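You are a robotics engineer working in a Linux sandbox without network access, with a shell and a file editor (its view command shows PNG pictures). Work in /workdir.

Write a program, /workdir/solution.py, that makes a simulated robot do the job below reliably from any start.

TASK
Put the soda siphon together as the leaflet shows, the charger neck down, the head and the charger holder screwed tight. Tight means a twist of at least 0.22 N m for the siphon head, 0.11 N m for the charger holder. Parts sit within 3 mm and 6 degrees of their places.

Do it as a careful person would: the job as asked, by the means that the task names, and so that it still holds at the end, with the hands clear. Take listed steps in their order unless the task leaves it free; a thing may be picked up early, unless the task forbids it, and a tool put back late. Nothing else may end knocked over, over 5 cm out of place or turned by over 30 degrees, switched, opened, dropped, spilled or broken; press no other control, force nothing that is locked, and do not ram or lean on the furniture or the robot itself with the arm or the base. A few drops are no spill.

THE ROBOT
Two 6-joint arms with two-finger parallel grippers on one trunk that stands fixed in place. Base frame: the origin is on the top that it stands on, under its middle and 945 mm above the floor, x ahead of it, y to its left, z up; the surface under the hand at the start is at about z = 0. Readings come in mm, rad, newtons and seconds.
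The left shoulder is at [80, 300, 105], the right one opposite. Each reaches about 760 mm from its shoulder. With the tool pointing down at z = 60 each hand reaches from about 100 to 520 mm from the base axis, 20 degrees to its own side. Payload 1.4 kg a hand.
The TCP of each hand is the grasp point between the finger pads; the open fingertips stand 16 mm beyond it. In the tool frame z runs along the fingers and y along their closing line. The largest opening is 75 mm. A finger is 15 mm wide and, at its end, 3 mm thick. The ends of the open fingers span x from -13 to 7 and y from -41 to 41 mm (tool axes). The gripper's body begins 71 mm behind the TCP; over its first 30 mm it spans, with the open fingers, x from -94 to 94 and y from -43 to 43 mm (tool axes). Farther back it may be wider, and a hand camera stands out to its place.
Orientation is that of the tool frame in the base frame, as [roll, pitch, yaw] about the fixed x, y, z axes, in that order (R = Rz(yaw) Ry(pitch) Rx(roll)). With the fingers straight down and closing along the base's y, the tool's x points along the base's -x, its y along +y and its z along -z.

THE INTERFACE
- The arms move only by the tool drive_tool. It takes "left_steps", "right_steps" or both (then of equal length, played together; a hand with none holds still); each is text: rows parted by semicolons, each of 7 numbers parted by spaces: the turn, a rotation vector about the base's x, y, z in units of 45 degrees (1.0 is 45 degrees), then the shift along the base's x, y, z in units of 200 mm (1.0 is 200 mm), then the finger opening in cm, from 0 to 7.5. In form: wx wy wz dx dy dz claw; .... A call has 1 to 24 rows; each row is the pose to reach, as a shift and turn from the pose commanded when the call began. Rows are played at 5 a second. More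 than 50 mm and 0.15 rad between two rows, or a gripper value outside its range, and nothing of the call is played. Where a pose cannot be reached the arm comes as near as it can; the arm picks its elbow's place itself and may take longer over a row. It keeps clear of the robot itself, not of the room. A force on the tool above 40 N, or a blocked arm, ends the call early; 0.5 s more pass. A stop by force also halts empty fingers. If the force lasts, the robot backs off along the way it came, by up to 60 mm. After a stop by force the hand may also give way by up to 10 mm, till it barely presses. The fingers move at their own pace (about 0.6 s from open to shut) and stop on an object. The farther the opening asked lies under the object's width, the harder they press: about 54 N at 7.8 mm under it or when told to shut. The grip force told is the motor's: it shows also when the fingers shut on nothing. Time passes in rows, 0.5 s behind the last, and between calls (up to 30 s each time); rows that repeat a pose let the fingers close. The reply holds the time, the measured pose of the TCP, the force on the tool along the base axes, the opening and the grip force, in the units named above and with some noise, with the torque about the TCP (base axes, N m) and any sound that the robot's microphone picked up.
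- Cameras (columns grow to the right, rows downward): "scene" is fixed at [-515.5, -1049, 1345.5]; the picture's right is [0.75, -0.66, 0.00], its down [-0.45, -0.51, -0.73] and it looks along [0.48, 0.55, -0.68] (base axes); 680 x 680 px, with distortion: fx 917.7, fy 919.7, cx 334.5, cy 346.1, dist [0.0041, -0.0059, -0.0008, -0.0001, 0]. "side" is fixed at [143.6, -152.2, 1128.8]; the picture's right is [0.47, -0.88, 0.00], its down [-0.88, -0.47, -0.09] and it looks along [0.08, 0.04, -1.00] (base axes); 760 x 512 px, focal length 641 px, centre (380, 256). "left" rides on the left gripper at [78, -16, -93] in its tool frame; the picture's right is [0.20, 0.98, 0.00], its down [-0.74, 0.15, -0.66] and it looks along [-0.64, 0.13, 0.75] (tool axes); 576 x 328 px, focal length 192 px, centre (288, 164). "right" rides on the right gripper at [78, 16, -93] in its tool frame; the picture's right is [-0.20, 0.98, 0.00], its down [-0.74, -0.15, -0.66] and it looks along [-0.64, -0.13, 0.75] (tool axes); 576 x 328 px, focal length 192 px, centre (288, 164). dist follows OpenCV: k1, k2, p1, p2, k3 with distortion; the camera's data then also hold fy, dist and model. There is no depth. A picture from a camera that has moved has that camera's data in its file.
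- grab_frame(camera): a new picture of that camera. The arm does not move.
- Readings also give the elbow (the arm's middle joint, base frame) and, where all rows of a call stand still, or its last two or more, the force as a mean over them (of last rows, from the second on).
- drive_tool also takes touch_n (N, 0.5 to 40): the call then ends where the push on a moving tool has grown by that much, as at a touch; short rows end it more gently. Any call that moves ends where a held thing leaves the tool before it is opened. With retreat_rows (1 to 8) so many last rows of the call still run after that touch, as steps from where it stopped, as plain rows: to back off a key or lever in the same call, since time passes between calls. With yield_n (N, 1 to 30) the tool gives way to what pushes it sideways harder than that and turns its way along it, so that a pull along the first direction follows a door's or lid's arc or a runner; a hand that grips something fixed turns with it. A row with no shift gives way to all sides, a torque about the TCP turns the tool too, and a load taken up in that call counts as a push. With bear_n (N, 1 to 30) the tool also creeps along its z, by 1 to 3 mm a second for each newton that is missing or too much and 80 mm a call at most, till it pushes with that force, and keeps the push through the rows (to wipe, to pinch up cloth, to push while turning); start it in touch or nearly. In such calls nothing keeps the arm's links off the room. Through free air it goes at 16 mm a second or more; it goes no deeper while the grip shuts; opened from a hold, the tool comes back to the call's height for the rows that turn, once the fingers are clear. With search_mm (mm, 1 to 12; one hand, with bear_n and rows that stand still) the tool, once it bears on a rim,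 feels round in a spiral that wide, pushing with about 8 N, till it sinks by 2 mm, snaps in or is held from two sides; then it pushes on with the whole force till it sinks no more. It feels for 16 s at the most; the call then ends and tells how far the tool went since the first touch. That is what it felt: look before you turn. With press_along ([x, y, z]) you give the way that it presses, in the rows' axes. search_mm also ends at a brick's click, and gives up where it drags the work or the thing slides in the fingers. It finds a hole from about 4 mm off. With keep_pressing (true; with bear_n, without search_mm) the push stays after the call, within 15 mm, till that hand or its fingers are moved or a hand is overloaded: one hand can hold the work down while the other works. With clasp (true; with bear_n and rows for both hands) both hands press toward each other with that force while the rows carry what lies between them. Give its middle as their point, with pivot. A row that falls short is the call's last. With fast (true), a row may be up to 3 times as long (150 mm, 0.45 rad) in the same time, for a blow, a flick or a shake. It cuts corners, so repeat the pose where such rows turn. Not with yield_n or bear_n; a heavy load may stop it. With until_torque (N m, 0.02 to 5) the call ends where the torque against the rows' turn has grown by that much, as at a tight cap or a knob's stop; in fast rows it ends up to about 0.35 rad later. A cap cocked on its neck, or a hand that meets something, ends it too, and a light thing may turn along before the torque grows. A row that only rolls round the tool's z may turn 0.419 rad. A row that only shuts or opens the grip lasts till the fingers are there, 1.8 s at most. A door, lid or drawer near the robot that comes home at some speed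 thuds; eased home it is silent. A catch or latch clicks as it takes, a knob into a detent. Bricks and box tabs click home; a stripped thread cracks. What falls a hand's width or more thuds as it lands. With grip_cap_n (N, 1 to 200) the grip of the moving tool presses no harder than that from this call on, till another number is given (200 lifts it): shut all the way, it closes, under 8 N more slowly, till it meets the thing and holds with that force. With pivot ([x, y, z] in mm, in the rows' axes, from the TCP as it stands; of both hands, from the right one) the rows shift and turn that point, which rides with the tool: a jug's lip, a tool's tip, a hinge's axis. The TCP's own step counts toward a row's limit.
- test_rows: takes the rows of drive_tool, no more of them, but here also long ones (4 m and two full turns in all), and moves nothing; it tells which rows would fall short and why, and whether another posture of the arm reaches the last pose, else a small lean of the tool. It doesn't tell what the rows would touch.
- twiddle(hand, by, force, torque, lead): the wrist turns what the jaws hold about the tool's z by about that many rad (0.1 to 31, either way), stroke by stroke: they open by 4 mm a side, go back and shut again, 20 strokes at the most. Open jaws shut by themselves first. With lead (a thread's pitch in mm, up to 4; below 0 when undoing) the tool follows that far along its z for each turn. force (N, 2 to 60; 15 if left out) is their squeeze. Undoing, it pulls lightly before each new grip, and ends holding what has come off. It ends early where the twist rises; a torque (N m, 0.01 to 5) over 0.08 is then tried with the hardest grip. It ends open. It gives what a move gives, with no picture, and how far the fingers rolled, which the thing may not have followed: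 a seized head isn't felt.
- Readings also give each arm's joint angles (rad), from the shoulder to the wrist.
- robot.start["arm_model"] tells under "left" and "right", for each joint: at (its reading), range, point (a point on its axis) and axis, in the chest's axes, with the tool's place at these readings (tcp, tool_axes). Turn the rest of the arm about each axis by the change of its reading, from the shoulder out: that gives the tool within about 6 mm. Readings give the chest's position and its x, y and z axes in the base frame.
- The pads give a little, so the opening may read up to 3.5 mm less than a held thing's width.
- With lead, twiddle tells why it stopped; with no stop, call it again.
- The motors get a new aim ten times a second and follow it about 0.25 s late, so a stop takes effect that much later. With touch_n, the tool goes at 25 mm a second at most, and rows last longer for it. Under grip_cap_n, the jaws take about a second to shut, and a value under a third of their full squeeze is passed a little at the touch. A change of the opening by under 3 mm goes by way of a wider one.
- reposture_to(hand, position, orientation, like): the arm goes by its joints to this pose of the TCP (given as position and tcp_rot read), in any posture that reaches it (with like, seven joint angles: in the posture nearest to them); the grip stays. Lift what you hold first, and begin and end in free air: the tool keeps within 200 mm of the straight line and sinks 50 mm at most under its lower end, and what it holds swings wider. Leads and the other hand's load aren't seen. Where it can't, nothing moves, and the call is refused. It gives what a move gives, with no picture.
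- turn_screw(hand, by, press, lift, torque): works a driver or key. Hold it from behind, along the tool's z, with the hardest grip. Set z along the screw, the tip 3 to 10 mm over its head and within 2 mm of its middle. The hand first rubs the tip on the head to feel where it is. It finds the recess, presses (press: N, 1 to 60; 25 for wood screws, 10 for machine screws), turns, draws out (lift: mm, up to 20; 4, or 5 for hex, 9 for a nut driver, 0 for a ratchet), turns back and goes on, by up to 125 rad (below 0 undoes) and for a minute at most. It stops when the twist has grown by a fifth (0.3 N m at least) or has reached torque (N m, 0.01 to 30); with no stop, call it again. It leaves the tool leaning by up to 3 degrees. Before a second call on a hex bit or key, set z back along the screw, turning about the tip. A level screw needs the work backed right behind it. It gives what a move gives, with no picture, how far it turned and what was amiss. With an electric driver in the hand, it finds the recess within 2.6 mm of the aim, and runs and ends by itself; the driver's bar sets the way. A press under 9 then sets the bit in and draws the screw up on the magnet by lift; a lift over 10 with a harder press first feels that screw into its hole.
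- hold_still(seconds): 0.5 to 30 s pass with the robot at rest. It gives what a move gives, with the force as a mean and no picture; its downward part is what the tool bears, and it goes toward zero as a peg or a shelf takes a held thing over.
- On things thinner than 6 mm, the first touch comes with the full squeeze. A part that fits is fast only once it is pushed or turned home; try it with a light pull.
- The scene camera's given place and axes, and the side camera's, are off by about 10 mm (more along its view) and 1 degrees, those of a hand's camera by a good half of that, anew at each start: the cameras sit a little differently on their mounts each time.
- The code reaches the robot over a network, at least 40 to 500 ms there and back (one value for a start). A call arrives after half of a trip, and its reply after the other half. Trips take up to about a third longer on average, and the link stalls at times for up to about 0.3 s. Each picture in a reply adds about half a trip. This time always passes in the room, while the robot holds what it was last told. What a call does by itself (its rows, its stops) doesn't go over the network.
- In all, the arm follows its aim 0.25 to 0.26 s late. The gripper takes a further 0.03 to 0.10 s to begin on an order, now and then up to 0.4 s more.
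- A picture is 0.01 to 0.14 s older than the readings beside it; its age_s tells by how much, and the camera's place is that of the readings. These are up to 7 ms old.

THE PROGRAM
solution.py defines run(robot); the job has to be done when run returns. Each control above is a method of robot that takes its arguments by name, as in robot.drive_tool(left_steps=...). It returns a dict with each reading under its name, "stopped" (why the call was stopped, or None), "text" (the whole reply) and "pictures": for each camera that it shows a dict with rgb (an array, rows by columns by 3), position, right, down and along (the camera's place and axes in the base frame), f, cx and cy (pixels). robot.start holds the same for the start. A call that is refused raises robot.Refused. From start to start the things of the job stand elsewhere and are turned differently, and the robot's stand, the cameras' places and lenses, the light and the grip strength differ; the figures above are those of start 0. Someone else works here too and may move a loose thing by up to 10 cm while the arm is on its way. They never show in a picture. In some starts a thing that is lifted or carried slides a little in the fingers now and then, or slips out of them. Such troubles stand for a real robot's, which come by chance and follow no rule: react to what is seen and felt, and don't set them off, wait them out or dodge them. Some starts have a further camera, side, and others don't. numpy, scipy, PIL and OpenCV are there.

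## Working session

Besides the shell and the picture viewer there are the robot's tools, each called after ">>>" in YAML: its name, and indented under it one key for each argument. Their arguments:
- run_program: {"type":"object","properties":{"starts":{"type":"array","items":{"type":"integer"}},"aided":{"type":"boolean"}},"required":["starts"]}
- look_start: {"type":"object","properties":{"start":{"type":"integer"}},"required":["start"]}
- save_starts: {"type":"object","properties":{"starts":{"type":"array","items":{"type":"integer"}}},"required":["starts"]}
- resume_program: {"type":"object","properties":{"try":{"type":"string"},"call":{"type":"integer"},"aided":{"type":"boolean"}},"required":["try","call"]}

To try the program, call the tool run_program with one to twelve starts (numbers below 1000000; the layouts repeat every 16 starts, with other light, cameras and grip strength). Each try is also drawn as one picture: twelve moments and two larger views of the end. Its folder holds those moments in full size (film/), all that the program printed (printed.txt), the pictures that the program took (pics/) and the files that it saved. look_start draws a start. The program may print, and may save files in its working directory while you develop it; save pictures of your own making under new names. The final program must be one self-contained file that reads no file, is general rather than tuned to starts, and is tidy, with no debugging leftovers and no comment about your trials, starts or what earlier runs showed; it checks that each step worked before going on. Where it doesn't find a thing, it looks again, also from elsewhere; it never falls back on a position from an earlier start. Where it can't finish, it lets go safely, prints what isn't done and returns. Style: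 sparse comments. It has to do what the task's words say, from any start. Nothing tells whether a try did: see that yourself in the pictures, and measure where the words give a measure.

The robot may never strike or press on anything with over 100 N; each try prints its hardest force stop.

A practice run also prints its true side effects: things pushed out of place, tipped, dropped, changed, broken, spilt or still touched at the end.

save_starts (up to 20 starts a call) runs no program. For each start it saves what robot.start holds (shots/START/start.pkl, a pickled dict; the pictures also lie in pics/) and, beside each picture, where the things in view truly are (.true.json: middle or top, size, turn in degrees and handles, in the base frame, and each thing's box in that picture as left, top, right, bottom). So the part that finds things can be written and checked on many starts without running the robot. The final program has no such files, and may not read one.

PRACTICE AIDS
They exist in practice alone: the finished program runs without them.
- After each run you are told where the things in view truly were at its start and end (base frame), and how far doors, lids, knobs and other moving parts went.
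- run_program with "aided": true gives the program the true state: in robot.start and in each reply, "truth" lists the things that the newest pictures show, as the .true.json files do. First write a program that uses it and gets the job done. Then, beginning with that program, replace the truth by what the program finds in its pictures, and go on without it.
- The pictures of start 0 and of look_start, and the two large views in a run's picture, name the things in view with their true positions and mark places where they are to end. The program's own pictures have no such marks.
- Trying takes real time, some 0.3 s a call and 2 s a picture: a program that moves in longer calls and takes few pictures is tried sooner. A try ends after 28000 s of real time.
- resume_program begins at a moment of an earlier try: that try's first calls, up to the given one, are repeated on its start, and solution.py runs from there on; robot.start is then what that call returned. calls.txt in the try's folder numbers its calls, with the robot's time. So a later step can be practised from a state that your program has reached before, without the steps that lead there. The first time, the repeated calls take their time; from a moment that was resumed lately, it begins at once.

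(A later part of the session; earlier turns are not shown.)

```bash
cd /workdir && cat src/g_job.py
```

```text
# ---------------------------------------------------------------- the siphon

@dataclass
class Thread:
    """Pitch, the twist aimed at, and where and how far off upright (degrees) the fingers turn the cap."""
    pitch: float
    twist: float
    z: float
    tilts: tuple
    force: float


@dataclass
class Fit:
    """Heights of a part's lower end over the bottle's foot: at the mouth, on the way in, put in, and when home."""
    mouth: float
    stages: tuple
    rest: float
    home: float
    thread: Thread = None


FITS = {
    'measuring sleeve': Fit(180, (170, 143), 130.3, 130.3),
    'riser tube': Fit(189.3, (179, 140, 90, 42), 29, 29),
    'siphon head': Fit(199, (186, 179, 172), 178, 172, Thread(2.0, 0.44, 63, (45, 55, 65), 40)),
    'charger': Fit(235.5, (225,), 217.5, 217.5),
    'charger holder': Fit(282, (270, 242, 234, 227), 230.8, 226.3, Thread(1.5, 0.36, 48, (50, 60, 70), 30))}
STEADYING = grips(BOTTLE, 40, (114, 90, 4), (122, 90, 4), (124, 95, 4))
LONGEST_STROKE, WIND_UP, FIRM_TWIST = 125 * DEG, 0.03 / DEG, 0.22

Arc = namedtuple('Arc', 'merit tilt start end')
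Station = namedtuple('Station', 'merit arm grip R')


def stacked(heights):
    """Outline and hull of the bottle with these parts on it. The charger leans loosely, so it is in the hull only."""
    shape = hull = BOTTLE
    for part, z in heights.items():
        shape, hull = shape if part.shape is CHARGER else shape.topped(part.shape, z), hull.topped(part.hull, z)
    return dict(shape=shape, hull=hull)


class Job(Handler):
    def __init__(self, robot):
        super().__init__(robot)
        self.fitted, self.to_do = {}, list(self.parts[1:])

    def stack(self, part, z):
        if z is None:
            self.fitted.pop(part, None)
        else:
            self.fitted[part], part.p, part.lost = z, None, False
        vars(self.bottle).update(stacked(self.fitted))

    # Where to work

    def seatings(self, part, keys=None, gone=()):
        fit = FITS[part.name]
        depth = fit.mouth - fit.stages[-1]
        keys = keys or [(arm, grip) for arm, grip in self.ways_to_hold(part) if grip.z > 40]
        touching = [self.bottle, part, *gone] + [self.charger] * (part is self.holder)
        return self.stances(keys, self.bottle.at(fit.stages[-1]), self.bottle.axis, [depth / 2, depth + 25], touching)

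    def arc(self, arm, part, gone=()):
        """The best slant and the azimuths between which a hand can turn a cap."""
        fit, best = FITS[part.name], Arc(-1, 0, 0, 0)
        p, opening = self.bottle.at(fit.home + fit.thread.z + 3), Grip.on(part.shape, 0, fit.thread.z, 0).opening
        azimuths = span(np.pi, 4 * DEG) + bearing(p - ARM_BASE * [1, arm.side, 1])
        for tilt in np.array(fit.thread.tilts) * DEG:
            R = slanted(level(azimuths), tilt)
            q, room = arm.solve(np.array([p + 0 * way_out(R), p + 55 * way_out(R)]), R)
            ok = (room[0] > 0.08) & (room[1] > 0.02)
            ok[ok] = self.gaps(arm, q[:, ok], opening, touching=[self.bottle, part, *gone]).min((0, 2)) > 15
            for a, b in np.flatnonzero(np.diff(np.r_[0, ok, 0])).reshape(-1, 2):
                middle, swept = (azimuths[a] + azimuths[b - 1]) / 2, min(azimuths[b - 1] - azimuths[a], LONGEST_STROKE)
                merit = (swept - 30 * DEG) / (75 * DEG) - 0.2 * abs(tilt - 55 * DEG)
                best = max(best, Arc(merit, tilt, middle + swept / 2, middle - swept / 2))
        return best

    def station(self, part, gone=()):
        """The best way for one hand to steady the bottle while the other turns a cap."""
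        best = Station(-1, None, None, None)
        for arm in self.arms:
            for grip in STEADYING:
                merit, R = self.stance(arm, grip, self.bottle.p, UP, [], [self.bottle, part, *gone])
                if merit - grip.cost > max(best.merit, 0):
                    with arm.supposed_at(arm.reaching(*onto(grip, self.bottle.p, UP, R))):
                        merit = min(merit - grip.cost, self.arc(self.other(arm), part, gone).merit)
                    best = max(best, Station(merit, arm, grip, R), key=lambda station: station.merit)
        return best

    def workability(self, foot, enough):
        """How well the steps still to do would go with the bottle there."""
        merit, heights = 2, dict(self.fitted)
        for i, part in enumerate(self.to_do):
            gone = self.to_do[:i]
            with suppose(self.bottle, p=foot, axis=UP, **stacked(heights)):
                if FITS[part.name].thread:
                    merit = min(merit, self.station(part, gone).merit)
                if part not in self.fitted and merit > enough:
                    puts = self.seatings(part, gone=gone)
                    merit = min(merit, max(put.merit for put in puts.values()))
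                    if not part.lost and merit > enough:
                        direct = best_move(self.takes(part, gone=gone), puts).merit
                        merit = min(merit, max(direct, GOOD + 0.05 if part.shown == WHOLE else 0.3))
            if merit <= enough:
                break
            heights[part] = FITS[part.name].home
        return merit

    def place_bottle(self):
        """Stand the bottle where both hands can work on it, unless they can where it is."""
        bottle = self.bottle
        best = (self.workability(bottle.p, 0) if bottle.axis[2] > 0.9 else -1) + 0.15, None, None
        if best[0] > (0.35 if self.fitted else GOOD + 0.15):
            return
        takes = self.takes(bottle)
        keys = [key for key in takes if takes[key].merit > 0]
        spots = grid(np.arange(210, 420, 25.0), span(175, 25), [0])
        spots = spots[np.argsort(norm(spots - [335, 0, 0]) + 0.35 * norm(spots - bottle.p))]
        for tried, (foot, _, _) in enumerate(self.free_rests(bottle, spots)):
            puts = self.stances(keys, foot, UP, [35], [bottle])
            merit = max(best_move(takes, puts).merit, GOOD - 0.1)
            if merit > best[0]:
                best = max(best, (min(merit, self.workability(foot, best[0])), foot), key=lambda b: b[0])
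            if best[0] > 1 - 0.008 * tried:
                break
        if best[1] is not None:
            arm = self.fetch(bottle, self.stances(self.ways_to_hold(bottle), best[1], UP, [35], [bottle]))
            self.put_down(arm, best[1], UP)
            self.park(arm)

    # Putting a part in

    def over(self, arm, height):
        """The tool pose that has the held part on the bottle's axis; the holder first seeks the charger's top."""
        p = self.bottle.at(height)
        if arm.part is self.holder:
            p = p + across(self.charger.at(CHARGER.height) - p, UP) * np.clip((height - 250) / 40, 0, 0.6)
        return onto(arm.part, p, self.bottle.axis, arm.pose()[1])

    def height(self, part):
        return (part.at(0) - self.bottle.p) @ self.bottle.axis

    def expect(self, part, z):
        part.p, part.axis, part.shown = self.bottle.at(z), self.bottle.axis, WHOLE
        if part is self.charger:
            self.belief.reset(part, 3, 6 * DEG, 10)
        else:
            self.belief.reset(part, np.array([2, 2, 5]), 2 * DEG, part.shape.height)

    def watch(self, arm):
        """Both hands look at the held part and at the bottle."""
        part, bottle = arm.part, self.bottle
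        self.unsettle(part, 0.3, 0.3 * DEG)
        self.unsettle(bottle, 0.3, 0)
        beside = [self.charger] if part is self.holder and self.height(part) > 275 else []
        own, other = self.look(arm, part, bottle), self.look(self.other(arm), bottle, part, *beside)
        return own[1] or other[0], own[0] or other[1]

    def post(self, arm, earlier):
        """Send the free hand to look across the direction in which the held part's place is least sure."""
        part, fit, helper = arm.part, FITS[arm.part.name], self.other(arm)
        unsure = np.r_[np.linalg.eigh(self.belief.spread(part, self.bottle, part.at(0))[:2, :2])[1][:, 1], 0]
        p, R = self.over(arm, fit.stages[-1])
        swept = np.vstack([arm.q, arm.reaching(np.array([p, (p + arm.pose()[0]) / 2, p + 50 * way_out(R)]), R)])
        X, (foot, axis) = self.bottle.at(fit.mouth + 5), part.pose()
        with arm.supposed_at(swept), suppose(part, arm=None, p=foot, axis=axis):
            q = self.viewpoint(helper, X, [190, 220, 260], [5, 15, 30],
                               lambda ray: ray[:, 2] - 4 * (ray @ unsure) ** 2 + unlike(ray, earlier), self.bottle)
        self.travel(helper, q, FULL_OPEN)
        earlier.append(helper.gaze(X))

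    def centre(self, arm):
        """Line the held part up just over the mouth; tells how far off it may still be."""
        part, height = arm.part, FITS[arm.part.name].mouth + 5
        for _ in range(4):
            self.settle(arm, *self.over(arm, height), about=part.at(0))
            self.watch(arm)
            p, R = self.over(arm, height)
            if norm(across(p + R @ part.p - part.at(0), UP)) < 0.7 and norm(part.pose()[1] - self.bottle.axis) < 1.5 * DEG:
                break
        return np.sqrt(np.linalg.eigvalsh(self.belief.spread(part, self.bottle, part.at(0))[:2, :2])[1])

    def lower(self, arm):
        """Lower the held part stage by stage; tells whether it went in."""
        part, fit = arm.part, FITS[arm.part.name]
        for height in fit.stages:
            for _ in range(2):
                self.glide(arm, *self.over(arm, height), step=8, about=part.at(0))
                self.watch(arm)
                if self.height(part) < max(height + 4, fit.rest + 3):
                    break
            else:
                return False
        return True

    def insert(self, arm):
        part, fit, rays = arm.part, FITS[arm.part.name], []
        held = self.held(arm)
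        merit, R = self.seatings(part, [(arm, held)])[arm, held]
        if merit <= 0:
            raise Trouble(f'the {part.name} has turned in the hand')
        self.travel(arm, arm.reaching(*onto(part, self.bottle.at(fit.mouth + 25), self.bottle.axis, R)))
        if part is self.holder:
            self.expect(self.charger, self.fitted[self.charger])
        self.unsettle(part, 2, 3 * DEG)
        self.look(arm, part, self.bottle)
        blind = 0
        for attempt in range(6):
            self.post(arm, rays)
            bottle_seen, part_seen = self.watch(arm)
            if not (bottle_seen and part_seen):
                blind += 1
                if blind == 3:
                    self.bottle.lost = not bottle_seen
                    raise Trouble(f'the {part.name} is not seen over the bottle')
            elif (self.centre(arm) < 1.2 or attempt) and self.lower(arm):
                self.let_go(arm)
                return
            if self.height(part) < fit.mouth + 2:
                self.nudge(arm, (fit.mouth + 6 - self.height(part)) * UP, step=10)
        raise Trouble(f'the {part.name} does not go in')

    def seated(self, part, z, posted=None):
        """Whether a part is seen to sit on the bottle at height z. If it sits amiss, its pose is kept."""
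        self.stack(part, None)
        X, rays, sightings = self.bottle.at((z + part.shape.height + 130) / 2), [], []
        for attempt in range(3):
            self.expect(part, z)
            arm = posted or self.arms[attempt % 2]
            if posted:
                self.look(self.other(arm), self.bottle, part)
            else:
                self.park(self.other(arm))
                self.travel(arm, self.viewpoint(arm, X, [200, 230, 260], [15, 25, 35],
                                                lambda ray: 2 * ray[:, 2] + unlike(ray, rays), part, self.bottle), FULL_OPEN)
            posted = None
            rays.append(arm.gaze(X))
            bottle_seen, part_seen = self.look(arm, self.bottle, part)
            off, lean = self.height(part) - z, norm(part.axis - self.bottle.axis)
            aside = norm(across(part.at(max(FITS[part.name].stages[0] - z, 0)) - self.bottle.p, self.bottle.axis))
            if bottle_seen and part_seen and abs(off) < 3 and aside < 4 and lean < (14 if part is self.charger else 5) * DEG:
                self.stack(part, z)
                return True
            if part_seen and off > -3:
                sightings.append(part.pose())
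        part.lost = len(sightings) < 2
        if sightings:
            part.p, part.axis = np.mean(sightings, 0)
        return False

    def fit(self, part, again):
        rest = FITS[part.name].rest
        if again and (part.p is None or self.on_bottle(part)) and self.seated(part, rest):
            return
        self.park(*self.arms)
        if part.lost:
            self.locate(part)
        self.place_bottle()
        arm = self.fetch(part, self.seatings(part))
        self.insert(arm)
        if not self.seated(part, rest, self.other(arm)):
            raise Trouble(f'the {part.name} does not sit right')

    # Screwing a cap on

    def ring(self, arm, part, arc, azimuths, press=0):
        p = self.bottle.at(self.fitted[part] + FITS[part.name].thread.z)
        return arm.reaching(p - np.multiply.outer(press, UP), slanted(level(np.array(azimuths)), arc.tilt))

    def stroke(self, arm, part, arc, angle, force):
        """Shut the jaws on the cap at the arc's start and turn it."""
        t = np.linspace(0, 1, int(angle / (7 * DEG)) + 2)
        q = self.ring(arm, part, arc, arc.start - angle * t, t * angle / (60 * DEG))
        self.play(arm, np.vstack([q[:1], q[:1], q]), openings=[arm.grip.opening] + [0] * (len(q) + 1), grip_cap_n=force)
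        if arm.width < arm.grip.width - 5:
            raise Trouble(f'the fingers have slipped off the {part.name}')

    def swing_back(self, arm, part, arc, angle):
        """Open the jaws, go back by the angle turned, and look again."""
        fit = FITS[part.name]
        self.stack(part, max(self.fitted[part] - angle / (2 * np.pi) * fit.thread.pitch, fit.home))
        q = self.ring(arm, part, arc, np.linspace(arc.start - angle, arc.start, int(angle / (16 * DEG)) + 2))
        path = np.vstack([arm.aim, q[1:], q[-1:]])
        self.play(arm, path, openings=[arm.grip.opening] * len(path), fast=True)
        self.belief.loosen(self.bottle, np.array([0.7, 0.7, 0]), 0.2 * DEG, 115)
        self.look(arm, self.bottle)

    def snug(self, arm, part, arc):
        """Turn on in small steps, with the hardest grip, until both arms feel the twist."""
        aim, steady, swept, strain = FITS[part.name].thread.twist, self.other(arm), 0, 0
        while swept < 7 * np.pi:
            self.stroke(arm, part, arc, 0, 200)
            angle, step = 0, 8 * DEG
            while angle + step <= arc.start - arc.end:
                self.play(arm, self.ring(arm, part, arc, arc.start - angle - step * np.array([0.5, 1, 1, 1]), 1), keep=1)
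                angle, twist = angle + step, (arm.torque[2] - steady.torque[2]) / 2
                strain += step * max(twist - FIRM_TWIST, 0)
                if twist > aim or strain > 2.5 * DEG:
                    return
                step = np.clip((aim - twist) / WIND_UP, 3 * DEG, (10 if swept + angle < np.pi / 2 else 16) * DEG)
            swept += angle
            self.swing_back(arm, part, arc, angle)
        raise Trouble(f'the {part.name} does not get tight')

    def tighten(self, part):
        fit = FITS[part.name]
        self.charger.p = None if self.charger in self.fitted else self.charger.p
        self.park(*self.arms)
        self.place_bottle()
        merit, steady, grip, R = self.station(part)
        if merit <= 0:
            raise Trouble(f'the hands find no room to screw the {part.name} on')
        self.approach(steady, self.bottle, grip, R)
        self.shut(steady, self.bottle)
        self.belief.loosen(self.bottle, np.array([1.5, 1.5, 0]), 0.3 * DEG, 115)
        self.look(steady, self.bottle)
        arm = self.other(steady)
        arc = self.arc(arm, part)
        if arc.merit <= 0:
            raise Trouble(f'the {arm.name} hand has no room to turn the {part.name}')
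        grip = Grip.on(self.bottle.shape, fit.thread.force, self.fitted[part] + fit.thread.z, arc.tilt / DEG)
        self.approach(arm, self.bottle, grip, slanted(level(arc.start), arc.tilt))
        while (free := (self.fitted[part] - fit.home) / fit.thread.pitch * 2 * np.pi - 20 * DEG) > 5 * DEG:
            angle = free / np.ceil(free / (arc.start - arc.end))
            self.stroke(arm, part, arc, angle, grip.force)
            self.swing_back(arm, part, arc, angle)
        self.snug(arm, part, arc)
        self.withdraw(arm)
        self.withdraw(steady)
        self.belief.loosen(self.bottle, np.array([3, 3, 0]), 0.3 * DEG)
        if not self.seated(part, fit.home):
            if not part.lost and self.height(part) < fit.rest + 3:
                self.stack(part, np.clip(self.height(part) - 1, fit.home, fit.rest))
            raise Trouble(f'the {part.name} is not screwed home')

    # The whole job

    def mount(self, part):
        troubles = Counter()
        while troubles.total() < 14 and max(troubles.values(), default=0) < 5:
            try:
                self.empty_hands()
                if self.bottle.lost:
                    self.locate(self.bottle)
                if part not in self.fitted:
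                    self.fit(part, bool(troubles))
                if FITS[part.name].thread:
                    self.tighten(part)
                return
            except Trouble as trouble:
                troubles[str(trouble)] += 1
                print(f'{part.name}: {trouble}')
        raise Trouble(f'giving up on the {part.name}')

    def clear_away(self):
        for _ in range(3):
            with suppress(Trouble):
                return self.empty_hands()
        for arm in self.arms:
            with suppress(Trouble):
                if arm.part:
                    self.let_go(arm)
                self.park(arm)

    def assemble(self):
        try:
            self.survey()
            while self.to_do:
                self.mount(self.to_do[0])
                print(f'The {self.to_do.pop(0).name} is in place.')
        except Trouble as trouble:
            print(f'Not done: {", ".join(part.name for part in self.to_do)} ({trouble}).')
        self.clear_away()


def run(robot):
    Job(robot).assemble()
```

```bash
cd /workdir && cat mk.sh wrap.py x5.py mc.py ed.py lg.sh mock.py ovm.py
```

```text
#!/bin/bash
cd /workdir; cat src/[a-z]_*.py wrap.py "$@" > solution.py
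# ---- development wrapper
import pickle,time,traceback,os,copy
np.set_printoptions(precision=1,suppress=True,linewidth=200)
NM={'siphon bottle':'bottle','measuring sleeve':'sleeve','riser tube':'riser','gas charger':'charger','siphon head':'head','charger holder':'holder'}
KEY={'bottle':'bottle','measuring sleeve':'sleeve','riser tube':'riser','charger':'charger','siphon head':'head','charger holder':'holder'}
class Dev:
    def __init__(s,robot):
        s.r=robot; s.start=robot.start; s.Refused=robot.Refused; s.T={}; s.n=0; s.f=open('dev.txt','w',buffering=1); s.lf=open('calls.pkl','wb'); s.w=None; s.t0=time.time(); s.t=0; s.truth(robot.start); os.makedirs('ov',exist_ok=True); s.keep('start',{},robot.start); s.hook=None
    def keep(s,name,kw,rep): pickle.dump((name,kw,rep),s.lf); s.lf.flush()
    def truth(s,rep):
        s.fresh=set()
        for t in rep.get('truth',[]): s.T[NM.get(t['name'],t['name'])]=t; s.fresh.add(NM.get(t['name'],t['name']))
    def say(s,*a): print(f'[{s.n} {time.time()-s.t0:.0f}s]',*a,file=s.f)
    def __getattr__(s,name):
        def call(**kw):
            rep=getattr(s.r,name)(**kw); s.n+=1; s.truth(rep); s.keep(name,kw,rep)
            if name!='grab_frame':
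                h='left' if 'left_steps' in kw else 'right'; rows=kw.get(h+'_steps','').split(';'); s.t=rep.get('time_s',0)
                last=np.array(rows[-1].split(),float) if rows[0] else np.zeros(7)
                snd=[l for l in rep['text'].split('\n') if not l.startswith(('left_','right_','time_s','chest','truth','left joints allow','right joints allow','stopped'))]
                s.say(name[:5],h[0],len(rows),'d',last[3:6]*200,'w%.0f'%(45*norm(last[:3])),{k:v for k,v in kw.items() if 'steps' not in k} or '','P',np.array(rep[h+'_position']),'F',np.array(rep[h+'_force']),'Tz',rep[h+'_ft_torque'][2],rep[('left' if h=='right' else 'right')+'_ft_torque'][2],'g',rep[h+'_gripper_width'],rep[h+'_gripper_force'],'STOP '+rep['stopped'] if rep['stopped'] else '','SND '+' '.join(snd)[:200] if ''.join(snd).strip() else '')
            return rep
        return call
def brief(x):
    if isinstance(x,(Arm,Part)): return x.name.split()[-1]
    if isinstance(x,Grip): return f'{x.z:.0f}/{np.arctan2(-x.axis[0],-x.axis[2])/DEG:.0f}'
    if isinstance(x,np.ndarray): return f'az{bearing(-x[:,0])/DEG:.0f}' if x.shape==(3,3) else str(x) if x.size<7 else '..'
    if isinstance(x,(tuple,list)): return '('+','.join(brief(y) for y in x[:7])+')'
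    if isinstance(x,(float,np.floating)): return f'{x:.2f}'
    return '..' if isinstance(x,(dict,Shot)) else str(x)
def spy(w,dev):
    dev.w=w; w.dev=dev; hv=w.hand_view; see=w.see; sight=w.sight; picture=w.picture; ids={}
    def pic(arm): p=picture(arm); p['id']=dev.n; return p
    def hand_view(arm,pic):
        v=hv(arm,pic); v.im=(255*(pic['rgb'][:,:,::-1]/255.)**.7).astype(np.uint8).copy(); v.id=pic.get('id',0); v.txt=arm.name[0]+str(v.id)
        if not os.path.exists(f'ov/{v.id:04d}.jpg'): dump(v)
        return v
    def dump(v):
        im=v.im[::-1,::-1].copy(); cv2.putText(im,v.txt,(4,14),0,.45,(0,255,255),1); cv2.imwrite(f'ov/{v.id:04d}.jpg',im,[cv2.IMWRITE_JPEG_QUALITY,95])
    def sight2(arm,view,part,*a,**k):
        s=sight(arm,view,part,*a,**k); dev.s=s; return s
    def see2(arm,view,part,*a,**k):
        ok=see(arm,view,part,*a,**k); s=dev.s; key=KEY[part.name]
        X,_=view.visible(*view.edge_points(part.shape,s.p,s.axis,part.shown))
        for u in np.round(view.pixels(X)).astype(int) if len(X) else []: view.im[u[1],u[0]]=(0,255,0) if ok else (0,0,255)
        view.txt+=f' {key[:3]} {s.quality:.2f}'; dump(view); t=dev.T.get(key) if key in dev.fresh and view.id==dev.n else None
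        dev.say('   see',arm.name[0],key,bool(ok),f'q{s.quality:.2f} n{s.count}','sh',s.shift,'rot',rotvec(s.R)/DEG,'est',part.at(90 if part is w.bottle else part.shape.height/2),part.pose()[1][:2]/DEG,*(['true',t['centre'],t['tilt']] if t else []))
        return ok
    w.hand_view,w.see,w.sight,w.picture=hand_view,see2,sight2,pic
    def trace(name,pre=True):
        f=getattr(w,name)
        def g(*a,**k):
            if pre: dev.say('>>',name,*[brief(x) for x in a],f't={dev.t:.0f}')
            if dev.hook: dev.hook(name,*a)
            try: r=f(*a,**k)
            except Trouble as e:
                if not hasattr(e,'said'): dev.say('TROUBLE',name,e); e.said=1
                raise
            if r is not None: dev.say('<<',name,brief(r))
            return r
        setattr(w,name,g)
    for n in 'survey mount locate approach pick put_down insert post lower seated tighten snug let_go clear_away'.split(): trace(n)
    for n in 'centre detour find travel withdraw'.split(): trace(n,False)
    watch=w.watch
    def watch2(arm):
        r=watch(arm); part=arm.part; b=w.bottle; h=w.height(part); z=max(FITS[part.name].mouth-h,0) if not FITS[part.name].thread else 0
        dev.say('OFFSET',across(part.at(z)-b.p,b.axis)[:2],'h %.1f'%h,(part.pose()[1]-b.axis)[:2]/DEG); return r
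    w.watch=watch2
    seated=w.seated; stack=w.stack
    def stack2(part,z):
        if z is not None and part.p is not None: dev.say('SEAT',part.name,'dz %.1f'%(w.height(part)-z),'top off',across(part.at(part.shape.height)-w.bottle.p,w.bottle.axis)[:2],'lean',(part.axis-w.bottle.axis)[:2]/DEG)
        stack(part,z)
    w.stack=stack2
HOOK=None
def run(robot):
    dev=Dev(robot)
    try:
        w=Job(dev); spy(w,dev)
        if HOOK: HOOK(w,dev)
        w.assemble()
    except Exception: dev.say(traceback.format_exc()); print(traceback.format_exc()[-900:])
    dev.say('END',f't={dev.t:.0f} cpu={time.process_time():.0f}')
def HOOK(w,dev):
    rng=np.random.default_rng(int(abs(dev.start['left_position'][0]*1000+dev.start['right_position'][1]*37))); drive=w.drive; st={'armed':False}
    def drive2(arm,commands,openings,**o):
        if st['armed'] and arm.part:
            st['armed']=False; n=len(commands); k=int(rng.integers(1,max(n-1,2))); part=arm.part; commands=commands[:k+2]; op=np.array(openings[:k+2],float); op[k:]=arm.grip.width+8
            with arm.supposed_at(commands[min(k,len(commands)-1)]-arm.lead+arm.bias): st['at']=part.at(part.shape.height/2); low=min(part.at(0)[2],part.at(part.shape.height)[2])
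            dev.say('DROP',part.name,'row',k,n,'at',st['at'],'low %.0f'%low); arm.opening=op[-1]
            try: drive(arm,commands,op); arm.opening=0; drive(arm,commands[-1:].repeat(2,0),[0,0])
            finally:
                if arm.part: w.lose(arm)
            raise Trouble('dropped')
        return drive(arm,commands,openings,**o)
    w.drive=drive2
    def assemble():
        w.survey(); w.place_bottle()
        for part in w.parts[1:]:
            for _ in range(4):
                try:
                    w.empty_hands()
                    if w.bottle.lost: w.locate(w.bottle)
                    if part.lost: w.locate(part)
                    with suppose(w.bottle,**stacked({p:FITS[p.name].home for p in w.parts[1:w.parts.index(part)]})):
                        arm=w.fetch(part,w.seatings(part)); held=w.held(arm); R=w.seatings(part,[(arm,held)])[arm,held].R; st['armed']=True
                        w.travel(arm,arm.reaching(*onto(part,w.bottle.at(FITS[part.name].mouth+25),UP,R)))
                except Trouble as e:
                    st['armed']=False
                    if 'dropped' in str(e) or 'slipped' in str(e): break
            try: w.empty_hands(); w.locate(part); t=dev.T[KEY[part.name]]; dev.say('FOUND',part.name,part.at(part.shape.height/2),part.axis,'true',t['centre'],t['tilt'],'scatter %.0f'%norm((part.at(part.shape.height/2)-st.get('at',0))[:2]))
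            except Trouble as e: dev.say('MISSING',part.name,e)
        try:
            while w.to_do:
                if w.to_do[0].p is None: raise Trouble('missing')
                w.mount(w.to_do[0]); print(f'The {w.to_do.pop(0).name} is in place.')
        except Trouble as e:
            print('Not done',w.to_do[0].name,e)
            for part in w.to_do[1:]:
                if part.p is None: continue
                try: w.empty_hands(); w.fetch(part,w.seatings(part)); dev.say('FETCHED',part.name)
                except Trouble as e: dev.say('UNFETCHED',part.name,e)
        w.clear_away()
    w.assemble=assemble
# how often can a dropped part be taken?  mc.py N [code]
import pickle,glob,sys,json,time
exec(''.join(open(f).read() for f in sorted(glob.glob('/workdir/src/[a-z]_*.py'))))
np.set_printoptions(precision=1,suppress=True,linewidth=220)
NM={'siphon bottle':'bottle','measuring sleeve':'sleeve','riser tube':'riser','gas charger':'charger','siphon head':'head','charger holder':'holder'}
def world(N):
    st=pickle.load(open(f'/workdir/shots/{N}/start.pkl','rb')); T={}
    for f in glob.glob(f'/workdir/shots/{N}/pics/000_*.true.json'):
        for t in json.load(open(f))['things']: T[NM.get(t['name'],t['name'])]=t
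    class R: start=st
    w=Job(R)
    for k in NM.values(): getattr(w,k).p=np.r_[T[k]['centre'][:2],round(T[k]['foot_top_z'][0])].astype(float)
    w.riser.shown,w.charger.shown=(47,999),(17,999)
    w.block.p=np.array(T['parts block']['centre'],float); w.block.R=turn(UP*T['parts block']['yaw']*DEG)
    x,y=T['leaflet']['centre'][:2]; yaw=(T['leaflet']['yaw']+90)*DEG; board=BOARD@turn(yaw*UP).T+[x,y,0]
    w.leaflet.R=turn(yaw*UP)@basis(unit(BOARD[3]-BOARD[0]),[0,-1,0]); w.leaflet.p=board.mean(0)+40*w.leaflet.R[:,2]
    for a in w.arms: a.read=w.parked(a)
    return w
def cases(n,seed=0):
    rng=np.random.default_rng(seed)
    for i in range(n):
        N=[2,3,4,6,7,8,9,10,14,15][i//5%10]; w=world(N); k=i%5; part=w.parts[1+k]
        for p in w.parts[1:1+k]: w.stack(p,FITS[p.name].home); w.to_do.pop(0)
        t=rng.uniform(0,1); m=across(part.p*(1-t)+w.bottle.p*t+rng.normal(size=3)*55,UP); az=rng.uniform(0,2*np.pi); d=level(rng.uniform(0,2*np.pi)); part.shown=WHOLE
        foot,part.axis=part.shape.lying(az)
        for s in range(300):
            part.p=foot+m+d*s*2; zs=np.linspace(2,part.shape.height-2,12); X=part.p+zs[:,None]*part.axis
            G=[(o.gap(X)-part.shape.radius_at(zs)).min() for o in w.solids(part)]
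            if min(G)>0: break
        o=w.solids(part)[np.argmin(G)]; yield i,N,w,part,getattr(o,'name','block' if o is w.block else 'leaflet'),min(G)
if __name__=='__main__':
    C=Counter()
    for i,N,w,part,near,g in cases(int(sys.argv[1])):
        takes=w.takes(part); best=max(t.merit for t in takes.values()); C[part.name,'ok' if best>.3 else 'tight' if best>0 else 'no']+=1
        if best<=0: print(i,N,part.name,part.at(part.shape.height/2),part.axis,near,'%.0f'%g,'bottle %.0f'%norm((part.at(part.shape.height/2)-w.bottle.p)[:2]))
    print(sorted(C.items()))
def sub(f,a,b,n=1):
    s=open('/workdir/src/'+f).read(); assert s.count(a)>=1,(f,a); assert n==0 or s.count(a)==n,(f,a,s.count(a)); open('/workdir/src/'+f,'w').write(s.replace(a,b))
def between(f,a,b,new):
    s=open('/workdir/src/'+f).read(); i=s.index(a); j=len(s) if b is None else s.index(b,i); open('/workdir/src/'+f,'w').write(s[:i]+new+s[j:])
#!/bin/bash
# lg.sh RUN from to [grep]
awk -v a=$2 -v b=$3 '{n=substr($1,2)+0; if ($1 !~ /^\[/ || (n>=a && n<=b)) print}' /workdir/runs/$1*/dev.txt | grep -E "${4:-.}" | sed -E 's/ +/ /g; s/\[ /[/g; s/ \]/]/g; s/\.0([],])/\1/g; s/ [0-9]+s\]/]/' | cut -c1-${W:-190}
# crude stand-in for the robot: kinematics, rule-based contacts and a flat renderer.  mock.py LAYOUT SEED [events]
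import pickle,sys,os,json,time,glob,shutil
N,SEED=int(sys.argv[1]),int(sys.argv[2]); EV=sys.argv[3:]
D=f'/workdir/runs/m{N}_{SEED}'; shutil.rmtree(D,ignore_errors=True); os.makedirs(D); src=open('/workdir/solution.py').read(); os.chdir(D); open('solution.py','w').write(src); exec(compile(src,D+'/solution.py','exec'))
rng=np.random.default_rng(SEED); INV={v:k for k,v in NM.items()}
class Mock:
    class Refused(Exception): pass
    def __init__(s):
        st=pickle.load(open(f'/workdir/shots/{N}/start.pkl','rb')); T={}
        for f in glob.glob(f'/workdir/shots/{N}/pics/000_*.true.json'):
            for t in json.load(open(f))['things']: T[NM.get(t['name'],t['name'])]=t
        w=s.w=World(); w.note(st); s.t=0; s.seat={}; s.turned={}; s.hits={}; s.cap={}; s.tz={}; s.twist={}; s.ev=list(EV)
        for k in NM.values(): getattr(w,k).p=np.r_[T[k]['centre'][:2],round(T[k]['foot_top_z'][0])].astype(float)
        w.block.p=np.array(T['parts block']['centre'],float); w.block.R=turn(UP*T['parts block']['yaw']*DEG)
        x,y=T['leaflet']['centre'][:2]; yaw=(T['leaflet']['yaw']+90)*DEG; s.board=BOARD@turn(yaw*UP).T+[x,y,0]
        w.leaflet.R=turn(yaw*UP)@basis(unit(BOARD[3]-BOARD[0]),[0,-1,0]); w.leaflet.p=s.board.mean(0)+46*w.leaflet.R[:,2]
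        for a in w.arms: a.error[:6]=rng.normal(size=6)*JOINT_OFFSET*.9; a.cmd=forward(a.read,a.side); a.eye=a.eye+rng.normal(size=3)*2; a.on=None; s.tz[a]=0
        s.start=s.reply(); s.start['pictures']={a.name:s.render(a) for a in w.arms}
    def reply(s,stopped=None):
        r=dict(text='',stopped=stopped,time_s=s.t)
        for a in s.w.arms: r.update({a.name+'_joint angles':np.insert(a.read,2,0),a.name+'_position':forward(a.read,a.side)[0],a.name+'_gripper_width':round(a.width,1),a.name+'_gripper_force':0,a.name+'_force':[0,0,0],a.name+'_ft_torque':[0,0,round(s.tz[a]+rng.normal()*.04,2)]})
        return r
    def grab_frame(s,camera):
        s.t+=.5; return {'pictures':{camera:s.render(getattr(s.w,camera))},'truth':[dict(name=INV[KEY[p.name]],centre=p.at(p.shape.height/2).round(),tilt=round(np.arccos(min(p.pose()[1][2],1))/DEG)) for p in s.w.parts]}
    def render(s,a):
        w=s.w; p,R=a.pose(); eye=p+R@a.eye; C=a.lens@R.T; im=np.full((656,1152,3),(170,150,125),np.uint8); items=[]
        def col(c,k=0): return np.array([182,162,137])*np.exp(np.linalg.solve(TINTS.T,c)+k)-12
        def add(X,c,key=None): items.append((norm(X.mean(0)-eye) if key is None else key,X,c))
        ring=level(np.arange(32)*np.pi/16)
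        def pieces(part,z0=-1):
            q,ax=part.pose(); rr=ring@turn(swing(UP,ax+1e-9)).T; P=part.shape.profile; out=[]
            for (r0,h0),(r1,h1) in zip(P[:-1],P[1:]):
                if h1-h0>.3 and h1>z0: h0=max(h0,z0); out.append((q+ax*(h0+h1)/2,np.vstack([q+h0*ax+r0*rr,q+h1*ax+r1*rr]),col(part.colour[0],.28+.08*(r0>12))*(.8 if part is w.sleeve and r0<12 else 1),max(r0,r1)))
            return out
        bz=w.bottle.pose()[0]
        for part in w.parts:
            q,ax=part.pose(); z0=-1
            if w.block.gap(q+ax*2)<0: z0=52-q[2]
            inb=part is not w.bottle and norm((q-bz)[:2])<6 and ax[2]>.9
            if inb and not FITS[part.name].thread: z0=FITS[part.name].mouth+bz[2]-q[2]
            for m,X,c,r in pieces(part,z0): add(X,c,norm(m-eye)-(120 if inb and FITS[part.name].thread else 0)-(40 if z0>0 and not inb else 0)-(40 if part is w.holder and inb else 0))
        B=w.block.p+(grid([-1,1],[-1,1],[-1,1])*BLOCK_HALF)@w.block.R.T; d=norm(w.block.p-eye); add(B,col([-.7,.22,.24]),d+20); add(B[1::2],col([-.3,.22,.24]),d+19); add(s.board,col([.3,0,0]),2000)
        for b in w.other(a).balls(): add(b[:3]+ring@C*b[3]*.8,(50,50,50))
        for f in finger_corners(a.width)+[HOUSING]: add(p+f@R.T,(45,45,45),-500)
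        for _,X,c in sorted(items,key=lambda i:-i[0]):
            L=(X-eye)@C.T; 
            if (L[:,2]<5).any():
                if (L[:,2]>5).sum()<2 or len(X)==32: continue
                L[:,2]=np.maximum(L[:,2],5)
            uv=np.clip((L[:,:2]/L[:,2:]*192+[288,164])*2-.5,-2e4,2e4); cv2.fillConvexPoly(im,cv2.convexHull(np.round(uv*16).astype(np.int32)),np.clip(c,0,255).tolist(),8,4)
        im=np.clip(cv2.resize(im,(576,328),interpolation=cv2.INTER_AREA)+rng.normal(size=(328,576,3))*1.5,0,255).astype(np.uint8)
        return dict(rgb=im,position=eye,right=C[0],down=C[1],along=C[2],f=192.,cx=288.,cy=164.)
    def lay(s,part,xy=None,az=None):
        m=part.at(part.shape.height/2)*[1,1,0] if xy is None else np.r_[xy,0]; ax=part.pose()[1]; az=(bearing(ax) if abs(ax[2])<.8 else rng.uniform(0,6.28)) if az is None else az
        part.arm=None; part.p,part.axis=part.shape.lying(az); part.p=part.p+m
        for _ in range(200):
            b=part.balls()
            if min((o.gap(b[:,:3])-b[:,3]).min() for o in s.w.solids(part))>2: break
            part.p=part.p+np.r_[rng.normal(size=2)*8,0]
        print('   mock: lying',part.name,part.at(part.shape.height/2).round(),round(az/DEG))
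    def release(s,a):
        part,b=a.part,s.w.bottle; part.p,part.axis=part.pose(); part.arm=a.part=None
        if part is not b and norm((part.p-b.p)[:2])<6 and 10<part.p[2]<FITS[part.name].mouth-1: s.seat[part]=FITS[part.name].rest; s.turned[part]=0
        elif part.axis[2]>.98 and part.p[2]<(25 if part is b else 8) and part not in(s.w.riser,s.w.charger): part.p[2]=0; part.axis=UP
        else: s.lay(part)
    def drive_tool(s,**kw):
        w=s.w; a=w.left if 'left_steps' in kw else w.right; rows=np.array([r.split() for r in kw[a.name+'_steps'].split(';')],float); b=w.bottle
        P=a.cmd[0]+np.vstack([[0,0,0],rows[:,3:6]*200]); Rs=turn(np.vstack([[0,0,0],rows[:,:3]*np.pi/4]))@a.cmd[1]; x,y=strides(P,Rs); k=3 if kw.get('fast') else 1
        if len(rows)>24 or x.max()>50*k or y.max()>.15*k or rows[:,6].max()>7.5: print('   mock: REFUSED',x.max(),y.max()); raise s.Refused('too long')
        s.t+=len(rows)*.2+.9; stop=None
        for p,R,op in zip(P[1:],Rs[1:],rows[:,6]*10):
            az0=bearing(-a.pose()[1][:,0]); q,room=inverse(p,R,a.side,0); q=np.clip(q,JOINT_LOW-.035,JOINT_HIGH+.035)
            if room<-.05: s.hits['reach '+a.name]=(round(room,2),dev_n())
            a.cmd=p,R; a.read=q+rng.normal(size=6)*.0007; part=a.part
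            if part:
                tip=part.at(0); floor=0 if part.pose()[1][2]>.9 else -99
                if part is not b and norm((tip-b.p)[:2])<16 and tip[2]>10:
                    f=FITS[part.name]; floor=f.rest if a.inside or norm((tip-b.p)[:2])<(5 if f.thread else 1.6) else f.mouth; a.inside=max(tip[2],floor)<f.mouth-.5
                if tip[2]<floor: a.read=inverse(p+UP*(floor-tip[2]),R,a.side,0)[0]
                for e in s.ev:
                    if e=='drop:'+KEY[part.name] and rng.uniform()<.12:
                        s.ev.remove(e); s.release(a); a.width=0; a.cmd=forward(a.read,a.side); return s.reply('stopped in row 3: the held thing left the tool')
                    if e=='slide:'+KEY[part.name] and rng.uniform()<.1: s.ev.remove(e); T=turn([0,5*DEG,0]); part.p=T@part.p+[2,0,2]; part.axis=T@part.axis
            if a.on is not None and a.on in s.seat:
                c=a.on; th=FITS[c.name].thread; s.turned[c]=min(s.turned[c]+((az0-bearing(-a.pose()[1][:,0]))/DEG+180)%360-180,1080+17); tw=max(s.turned[c]-1080,0)*.03
                s.tz[a],s.tz[w.other(a)]=tw,-tw; s.twist[c.name]=round(max(s.twist.get(c.name,0),tw),2); s.seat[c]=FITS[c.name].rest-min(s.turned[c],1080)/360*th.pitch
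                if w.other(a).on is not b: s.hits['unheld']=dev_n()
            tcp,Rt=a.pose()
            for e in list(s.ev):
                if e[:4] in('move','topp'):
                    o=getattr(w,e.split(':')[1])
                    if norm(o.at(o.shape.height)-tcp)<90:
                        s.ev.remove(e); xy=o.p[:2]+level(rng.uniform(0,6.28))[:2]*90
                        if e[0]=='t': s.lay(o,xy)
                        else: o.p=np.r_[xy,0]; print('   mock: moved',o.name,xy.round())
            if op>a.width:
                if a.part: s.release(a)
                if a.on in s.turned: s.turned[a.on]=min(s.turned[a.on],1080)
                a.on=None; a.width=op; s.tz={x:0 for x in s.tz}
            elif not a.part and a.on is None and op<a.width:
                was=a.width; a.width=op
                for o in sorted(w.parts,key=lambda o:-o.shape.radius_at(np.clip((tcp-o.at(0))@o.axis,0,o.shape.height-3))):
                    z=(tcp-o.at(0))@o.pose()[1]; g=Rt.T@(o.at(z)-tcp); r=float(o.shape.radius_at(min(z,o.shape.height-3)))
                    if op<2*r and 0<z<o.shape.height+8 and abs(g[1])+r<was/2+1 and norm(g[[0,2]])<13:
                        a.width=2*r-1.2
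                        if abs(g[1])>3: s.hits['offcentre '+o.name]=(g.round(1).tolist(),dev_n())
                        if o in s.seat and FITS[o.name].thread and w.other(a).on is b or o is b and kw.get('grip_cap_n')==40 and z<130 and len(s.seat)>2: a.on=o
                        else: ax=unit(Rt.T@o.axis*[1,0,1]); o.p,o.axis,o.arm,a.part=g*[1,0,1]-z*ax,ax,a,o; a.inside=s.seat.pop(o,None) is not None
                        break
            for o,z in s.seat.items(): o.p,o.axis=b.at(z),b.pose()[1]
            X,rad=arm_balls(a.q,a.side,a.width)
            def hit(n,g):
                if g<0 and g<s.hits.get(n,(0,))[0]: s.hits[n]=(round(g,1),dev_n())
            for o in w.solids(a.part,w.stands[a is w.right]):
                g=o.gap(X,hull=True)-rad; near=isinstance(o,Part) and norm(across(tcp-o.at(0),o.pose()[1]))<45; nm=getattr(o,'name','box')
                hit(f'{a.name} {nm}',g[:-16].min() if near else g.min())
                if a.part and o not in s.seat and o is not b and not(o is w.block and a.part.at(0)[2]<53): L=a.part.balls(); hit(f'load {nm}',(o.gap(tcp+L[:,:3]@Rt.T)-L[:,3]).min()+3)
            hit('arms',(ball_gap(X,np.vstack([w.other(a).balls(),MAST]))-rad).min()); hit('table',(tcp+np.vstack(finger_corners(a.width))@Rt.T)[:,2].min()); hit('table body',(X[:-16,2]-rad[:-16]).min())
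        return s.reply(stop)
def dev_n(): return DEV.n
_D=Dev
def Dev(r):
    global DEV; DEV=_D(r); DEV.keep=lambda *a:0; return DEV
m=Mock(); t=time.time(); import io,contextlib; buf=io.StringIO()
with contextlib.redirect_stdout(buf): run(m)
print(N,SEED,EV,'seated',len(m.seat),m.twist,'hits',m.hits,f'sim {m.t:.0f} calls {DEV.n} cpu {time.time()-t:.0f}','unused',m.ev); print(''.join('     '+l+'\n' for l in buf.getvalue().split('\n') if l and 'is in place' not in l),end='')
import resource; print("maxrss",resource.getrusage(resource.RUSAGE_SELF).ru_maxrss//1024)
import sys,glob,cv2
from sheet import sheet
ims=[]
for a in sys.argv[1:]:
    run,ids=a.split(':'); F=sorted(glob.glob(f'runs/{run}/ov/*.jpg'))
    for i in ids.split(','):
        lo,hi=(int(x) for x in (i.split('-')*2)[:2] ) if '-' in i else (int(i),)*2
        ims+=[cv2.imread(f) for f in F if lo<=int(f[-8:-4])<=hi]
sheet(ims[:15],'v/a.png',3,1)
```

```bash
cd /workdir && ls runs | grep -v ^m | tr '\n' ' '; echo; grep -l -E "left the tool|slipped" runs/0*/dev.txt; for r in runs/015_*; do echo == $r; grep -E "TROUBLE|END|>> (pick|put_down|locate)|left the tool" $r/dev.txt | sed -E 's/ +/ /g' | cut -c1-170 | head -40; done
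```

```text
002_start9 003_start9 004_start9 005_start15 005_start25 005_start4 005_start9 006_start9 007_start25 008_start25 009_start25 010_start25 010_start4 011_start25 012_start25 013_start105 013_start25 013_start41 013_start57 013_start73 013_start89 014_start160 014_start161 014_start162 014_start163 014_start164 014_start165 014_start166 014_start167 014_start168 014_start170 014_start171 014_start172 015_start177 015_start178 015_start179 015_start180 015_start181 015_start182 015_start183 015_start184 015_start185 015_start187 
runs/008_start25/dev.txt
runs/009_start25/dev.txt
runs/011_start25/dev.txt
runs/013_start25/dev.txt
runs/013_start57/dev.txt
runs/013_start89/dev.txt
runs/015_start183/dev.txt
runs/015_start187/dev.txt
== runs/015_start177
[29 267s] >> pick right bottle 181/50 az135 t=101
[41 300s] >> put_down right [310. 50. 0.] [0. 0. 1.] t=131
[56 337s] TROUBLE put_down the bottle did not stay where it was put
[57 341s] >> locate bottle t=156
[83 610s] >> pick right sleeve 57/50 az38 t=296
[118 685s] >> pick right tube 166/65 az74 t=346
[167 834s] >> pick left head 66/42 az-90 t=421
[284 1350s] >> pick left charger 52/50 az-6 t=632
[324 1417s] >> pick right holder 52/55 az-0 t=684
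[511 1822s] TROUBLE insert the charger holder does not go in
[512 1825s] TROUBLE mount giving up on the charger holder
[513 1827s] TROUBLE withdraw the right arm cannot reach
[513 1827s] END t=880 cpu=265
== runs/015_start178
[29 221s] >> pick left sleeve 57/35 az-45 t=97
[62 313s] >> pick right tube 166/55 az75 t=142
[122 480s] >> pick right head 66/42 az38 t=218
[267 1089s] >> pick left charger 52/50 az-43 t=447
[321 1184s] >> pick right holder 52/55 az30 t=505
[449 1625s] END t=720 cpu=145
== runs/015_start179
[29 226s] >> pick right sleeve 57/35 az142 t=95
[64 317s] >> pick left tube 166/55 az-22 t=143
[131 484s] >> pick right head 66/42 az8 t=217
[253 1009s] >> pick left charger 52/50 az-42 t=410
[302 1100s] >> pick right holder 52/55 az-38 t=460
[478 1637s] END t=711 cpu=143
== runs/015_start180
[28 237s] >> pick left sleeve 57/35 az-37 t=84
[74 372s] >> pick left tube 166/55 az-16 t=168
[146 559s] >> pick right head 66/42 az82 t=264
[151 570s] TROUBLE approach the siphon head is not where it was
[153 575s] >> locate head t=280
[158 594s] >> pick left head 65/55 az-105 t=296
[289 1214s] >> pick left charger 52/50 az-22 t=557
[339 1313s] >> pick right holder 52/55 az75 t=623
[513 1941s] END t=916 cpu=165
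== runs/015_start181
[28 261s] >> pick left bottle 183/35 az-75 t=84
[42 312s] >> put_down left [285. 25. 0.] [0. 0. 1.] t=133
[57 348s] >> pick left sleeve 57/35 az-45 t=156
[98 463s] >> pick left tube 166/55 az-23 t=214
[172 639s] >> pick left head 66/42 az-120 t=315
[298 1198s] >> pick left charger 52/50 az-45 t=556
[343 1285s] >> pick left holder 52/55 az-90 t=618
[464 1788s] END t=860 cpu=152
== runs/015_start182
[29 232s] >> pick left sleeve 57/35 az-60 t=100
[78 365s] >> pick right tube 166/55 az75 t=166
[139 536s] >> pick left head 66/42 az-98 t=250
[233 769s] TROUBLE approach the bottle is not where it was
[238 786s] >> locate bottle t=388
[339 1410s] >> pick right charger 52/50 az73 t=695
[374 1479s] >> pick right holder 52/55 az60 t=747
[377 1488s] TROUBLE approach the charger holder is not where it was
[378 1491s] >> locate holder t=757
[384 1513s] >> pick right holder 52/55 az60 t=777
[475 1739s] TROUBLE approach the bottle is not where it was
[480 1758s] >> locate bottle t=923
[509 1956s] TROUBLE approach the bottle is not where it was
[510 1961s] >> locate bottle t=1074
[604 2476s] END t=1370 cpu=421
== runs/015_start183
[29 252s] >> pick right sleeve 57/35 az30 t=102
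[32 262s] TROUBLE approach the measuring sleeve is not where it was
[33 266s] >> locate sleeve t=113
[38 302s] >> pick left sleeve 57/50 az35 t=133
[91 441s] >> pick left tube 165/78 az-15 t=205
[149 583s] >> pick right head 66/42 az-7 t=282
[168 614s] drive r 10 d [-13.4 150.2 188.6] w37 P [ 365.2 -200.8 324.9] F [0.9 0.8 3.4] Tz 0.02 0.03 g 0.1 18.2 STOP stopped in row 9 (right hand): the held thing left th
[168 614s] TROUBLE travel the siphon head slipped out of the right hand
[171 620s] >> locate head t=313
[202 741s] >> pick right head 61/75 az37 t=400
[217 775s] drive r 18 d [ 22.6 349. 231.2] w101 P [ 311.1 -342.4 263.6] F [0.4 1. 0.7] Tz -0.04 -0.01 g 0.2 0.0 STOP stopped in row 11 (right hand): the held thing left t
[217 775s] TROUBLE travel the siphon head slipped out of the right hand
[219 786s] TROUBLE travel no clear way for the right arm
[219 794s] TROUBLE travel no clear way for the right arm
[219 804s] TROUBLE travel no clear way for the right arm
[219 813s] TROUBLE travel no clear way for the right arm
[219 820s] TROUBLE travel no clear way for the right arm
[219 828s] TROUBLE travel no clear way for the right arm
[219 828s] TROUBLE mount giving up on the siphon head
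[219 836s] TROUBLE travel no clear way for the right arm
[219 844s] TROUBLE travel no clear way for the right arm
[219 852s] TROUBLE travel no clear way for the right arm
[219 860s] TROUBLE travel no clear way for the right arm
[219 860s] END t=426 cpu=176
== runs/015_start184
[28 207s] >> pick left sleeve 57/35 az45 t=86
[68 330s] >> pick right tube 166/55 az70 t=169
[181 683s] >> pick right head 66/42 az-22 t=340
[226 806s] TROUBLE approach the bottle is not where it was
[228 812s] >> locate bottle t=418
[321 1426s] >> pick left charger 52/50 az-15 t=731
[372 1540s] >> pick right holder 52/55 az37 t=806
[375 1547s] TROUBLE approach the charger holder is not where it was
[376 1550s] >> locate holder t=815
[381 1567s] >> pick right holder 52/55 az67 t=830
[508 2089s] END t=1082 cpu=256
== runs/015_start185
[28 224s] >> pick left sleeve 57/35 az-37 t=75
[33 249s] TROUBLE approach the measuring sleeve is not where it was
[35 254s] >> locate sleeve t=107
[72 485s] >> pick right sleeve 57/35 az75 t=242
[108 568s] >> pick left tube 166/55 az-23 t=286
[184 737s] >> pick right head 66/42 az105 t=370
[310 1234s] >> pick left charger 52/50 az-39 t=565
[344 1297s] >> pick right holder 52/55 az30 t=604
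[498 1802s] END t=835 cpu=202
== runs/015_start187
[29 261s] >> pick left bottle 183/35 az-22 t=105
[41 289s] TROUBLE pick the bottle slipped out of the left hand
[44 294s] >> locate bottle t=128
[70 586s] >> pick left bottle 181/50 az-22 t=279
[83 610s] >> put_down left [335. 0. 0.] [0. 0. 1.] t=299
[97 638s] >> pick left sleeve 57/35 az23 t=322
[100 647s] TROUBLE approach the measuring sleeve is not where it was
[101 650s] >> locate sleeve t=330
[107 681s] >> pick left sleeve 55/90 az45 t=352
[119 711s] drive l 21 d [ 62.7 -356.2 176.6] w119 P [329.3 293.6 216.5] F [-0.3 -0.5 -0.9] Tz 0.01 0.02 g 14.2 0.1 STOP stopped in row 9 (left hand): the held thing left 
[119 711s] TROUBLE travel the measuring sleeve slipped out of the left hand
[122 719s] >> locate sleeve t=378
[128 752s] >> pick left sleeve 12/-125 az114 t=401
[143 781s] TROUBLE approach stopped in row 1 (left hand): the force on the tool passed its limit at 42 N (the readings are from after the stop); the commanded pose is now
[145 793s] >> pick left sleeve 12/-125 az114 t=436
[157 816s] TROUBLE approach stopped in row 1 (left hand): the force on the tool passed its limit at 42 N (the readings are from after the stop); the commanded pose is now
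[159 825s] >> pick left sleeve 12/-125 az114 t=463
[172 849s] TROUBLE approach stopped in row 1 (left hand): the force on the tool passed its limit at 43 N (the readings are from after the stop); the commanded pose is now
[175 861s] >> pick left sleeve 12/-125 az114 t=492
[189 883s] TROUBLE approach stopped in row 1 (left hand): the force on the tool passed its limit at 45 N (the readings are from after the stop); the commanded pose is now
[191 892s] >> pick left sleeve 12/-125 az114 t=522
[203 912s] TROUBLE approach stopped in row 1 (left hand): the force on the tool passed its limit at 42 N (the readings are from after the stop); the commanded pose is now
[203 912s] TROUBLE mount giving up on the measuring sleeve
[205 916s] END t=547 cpu=187
```

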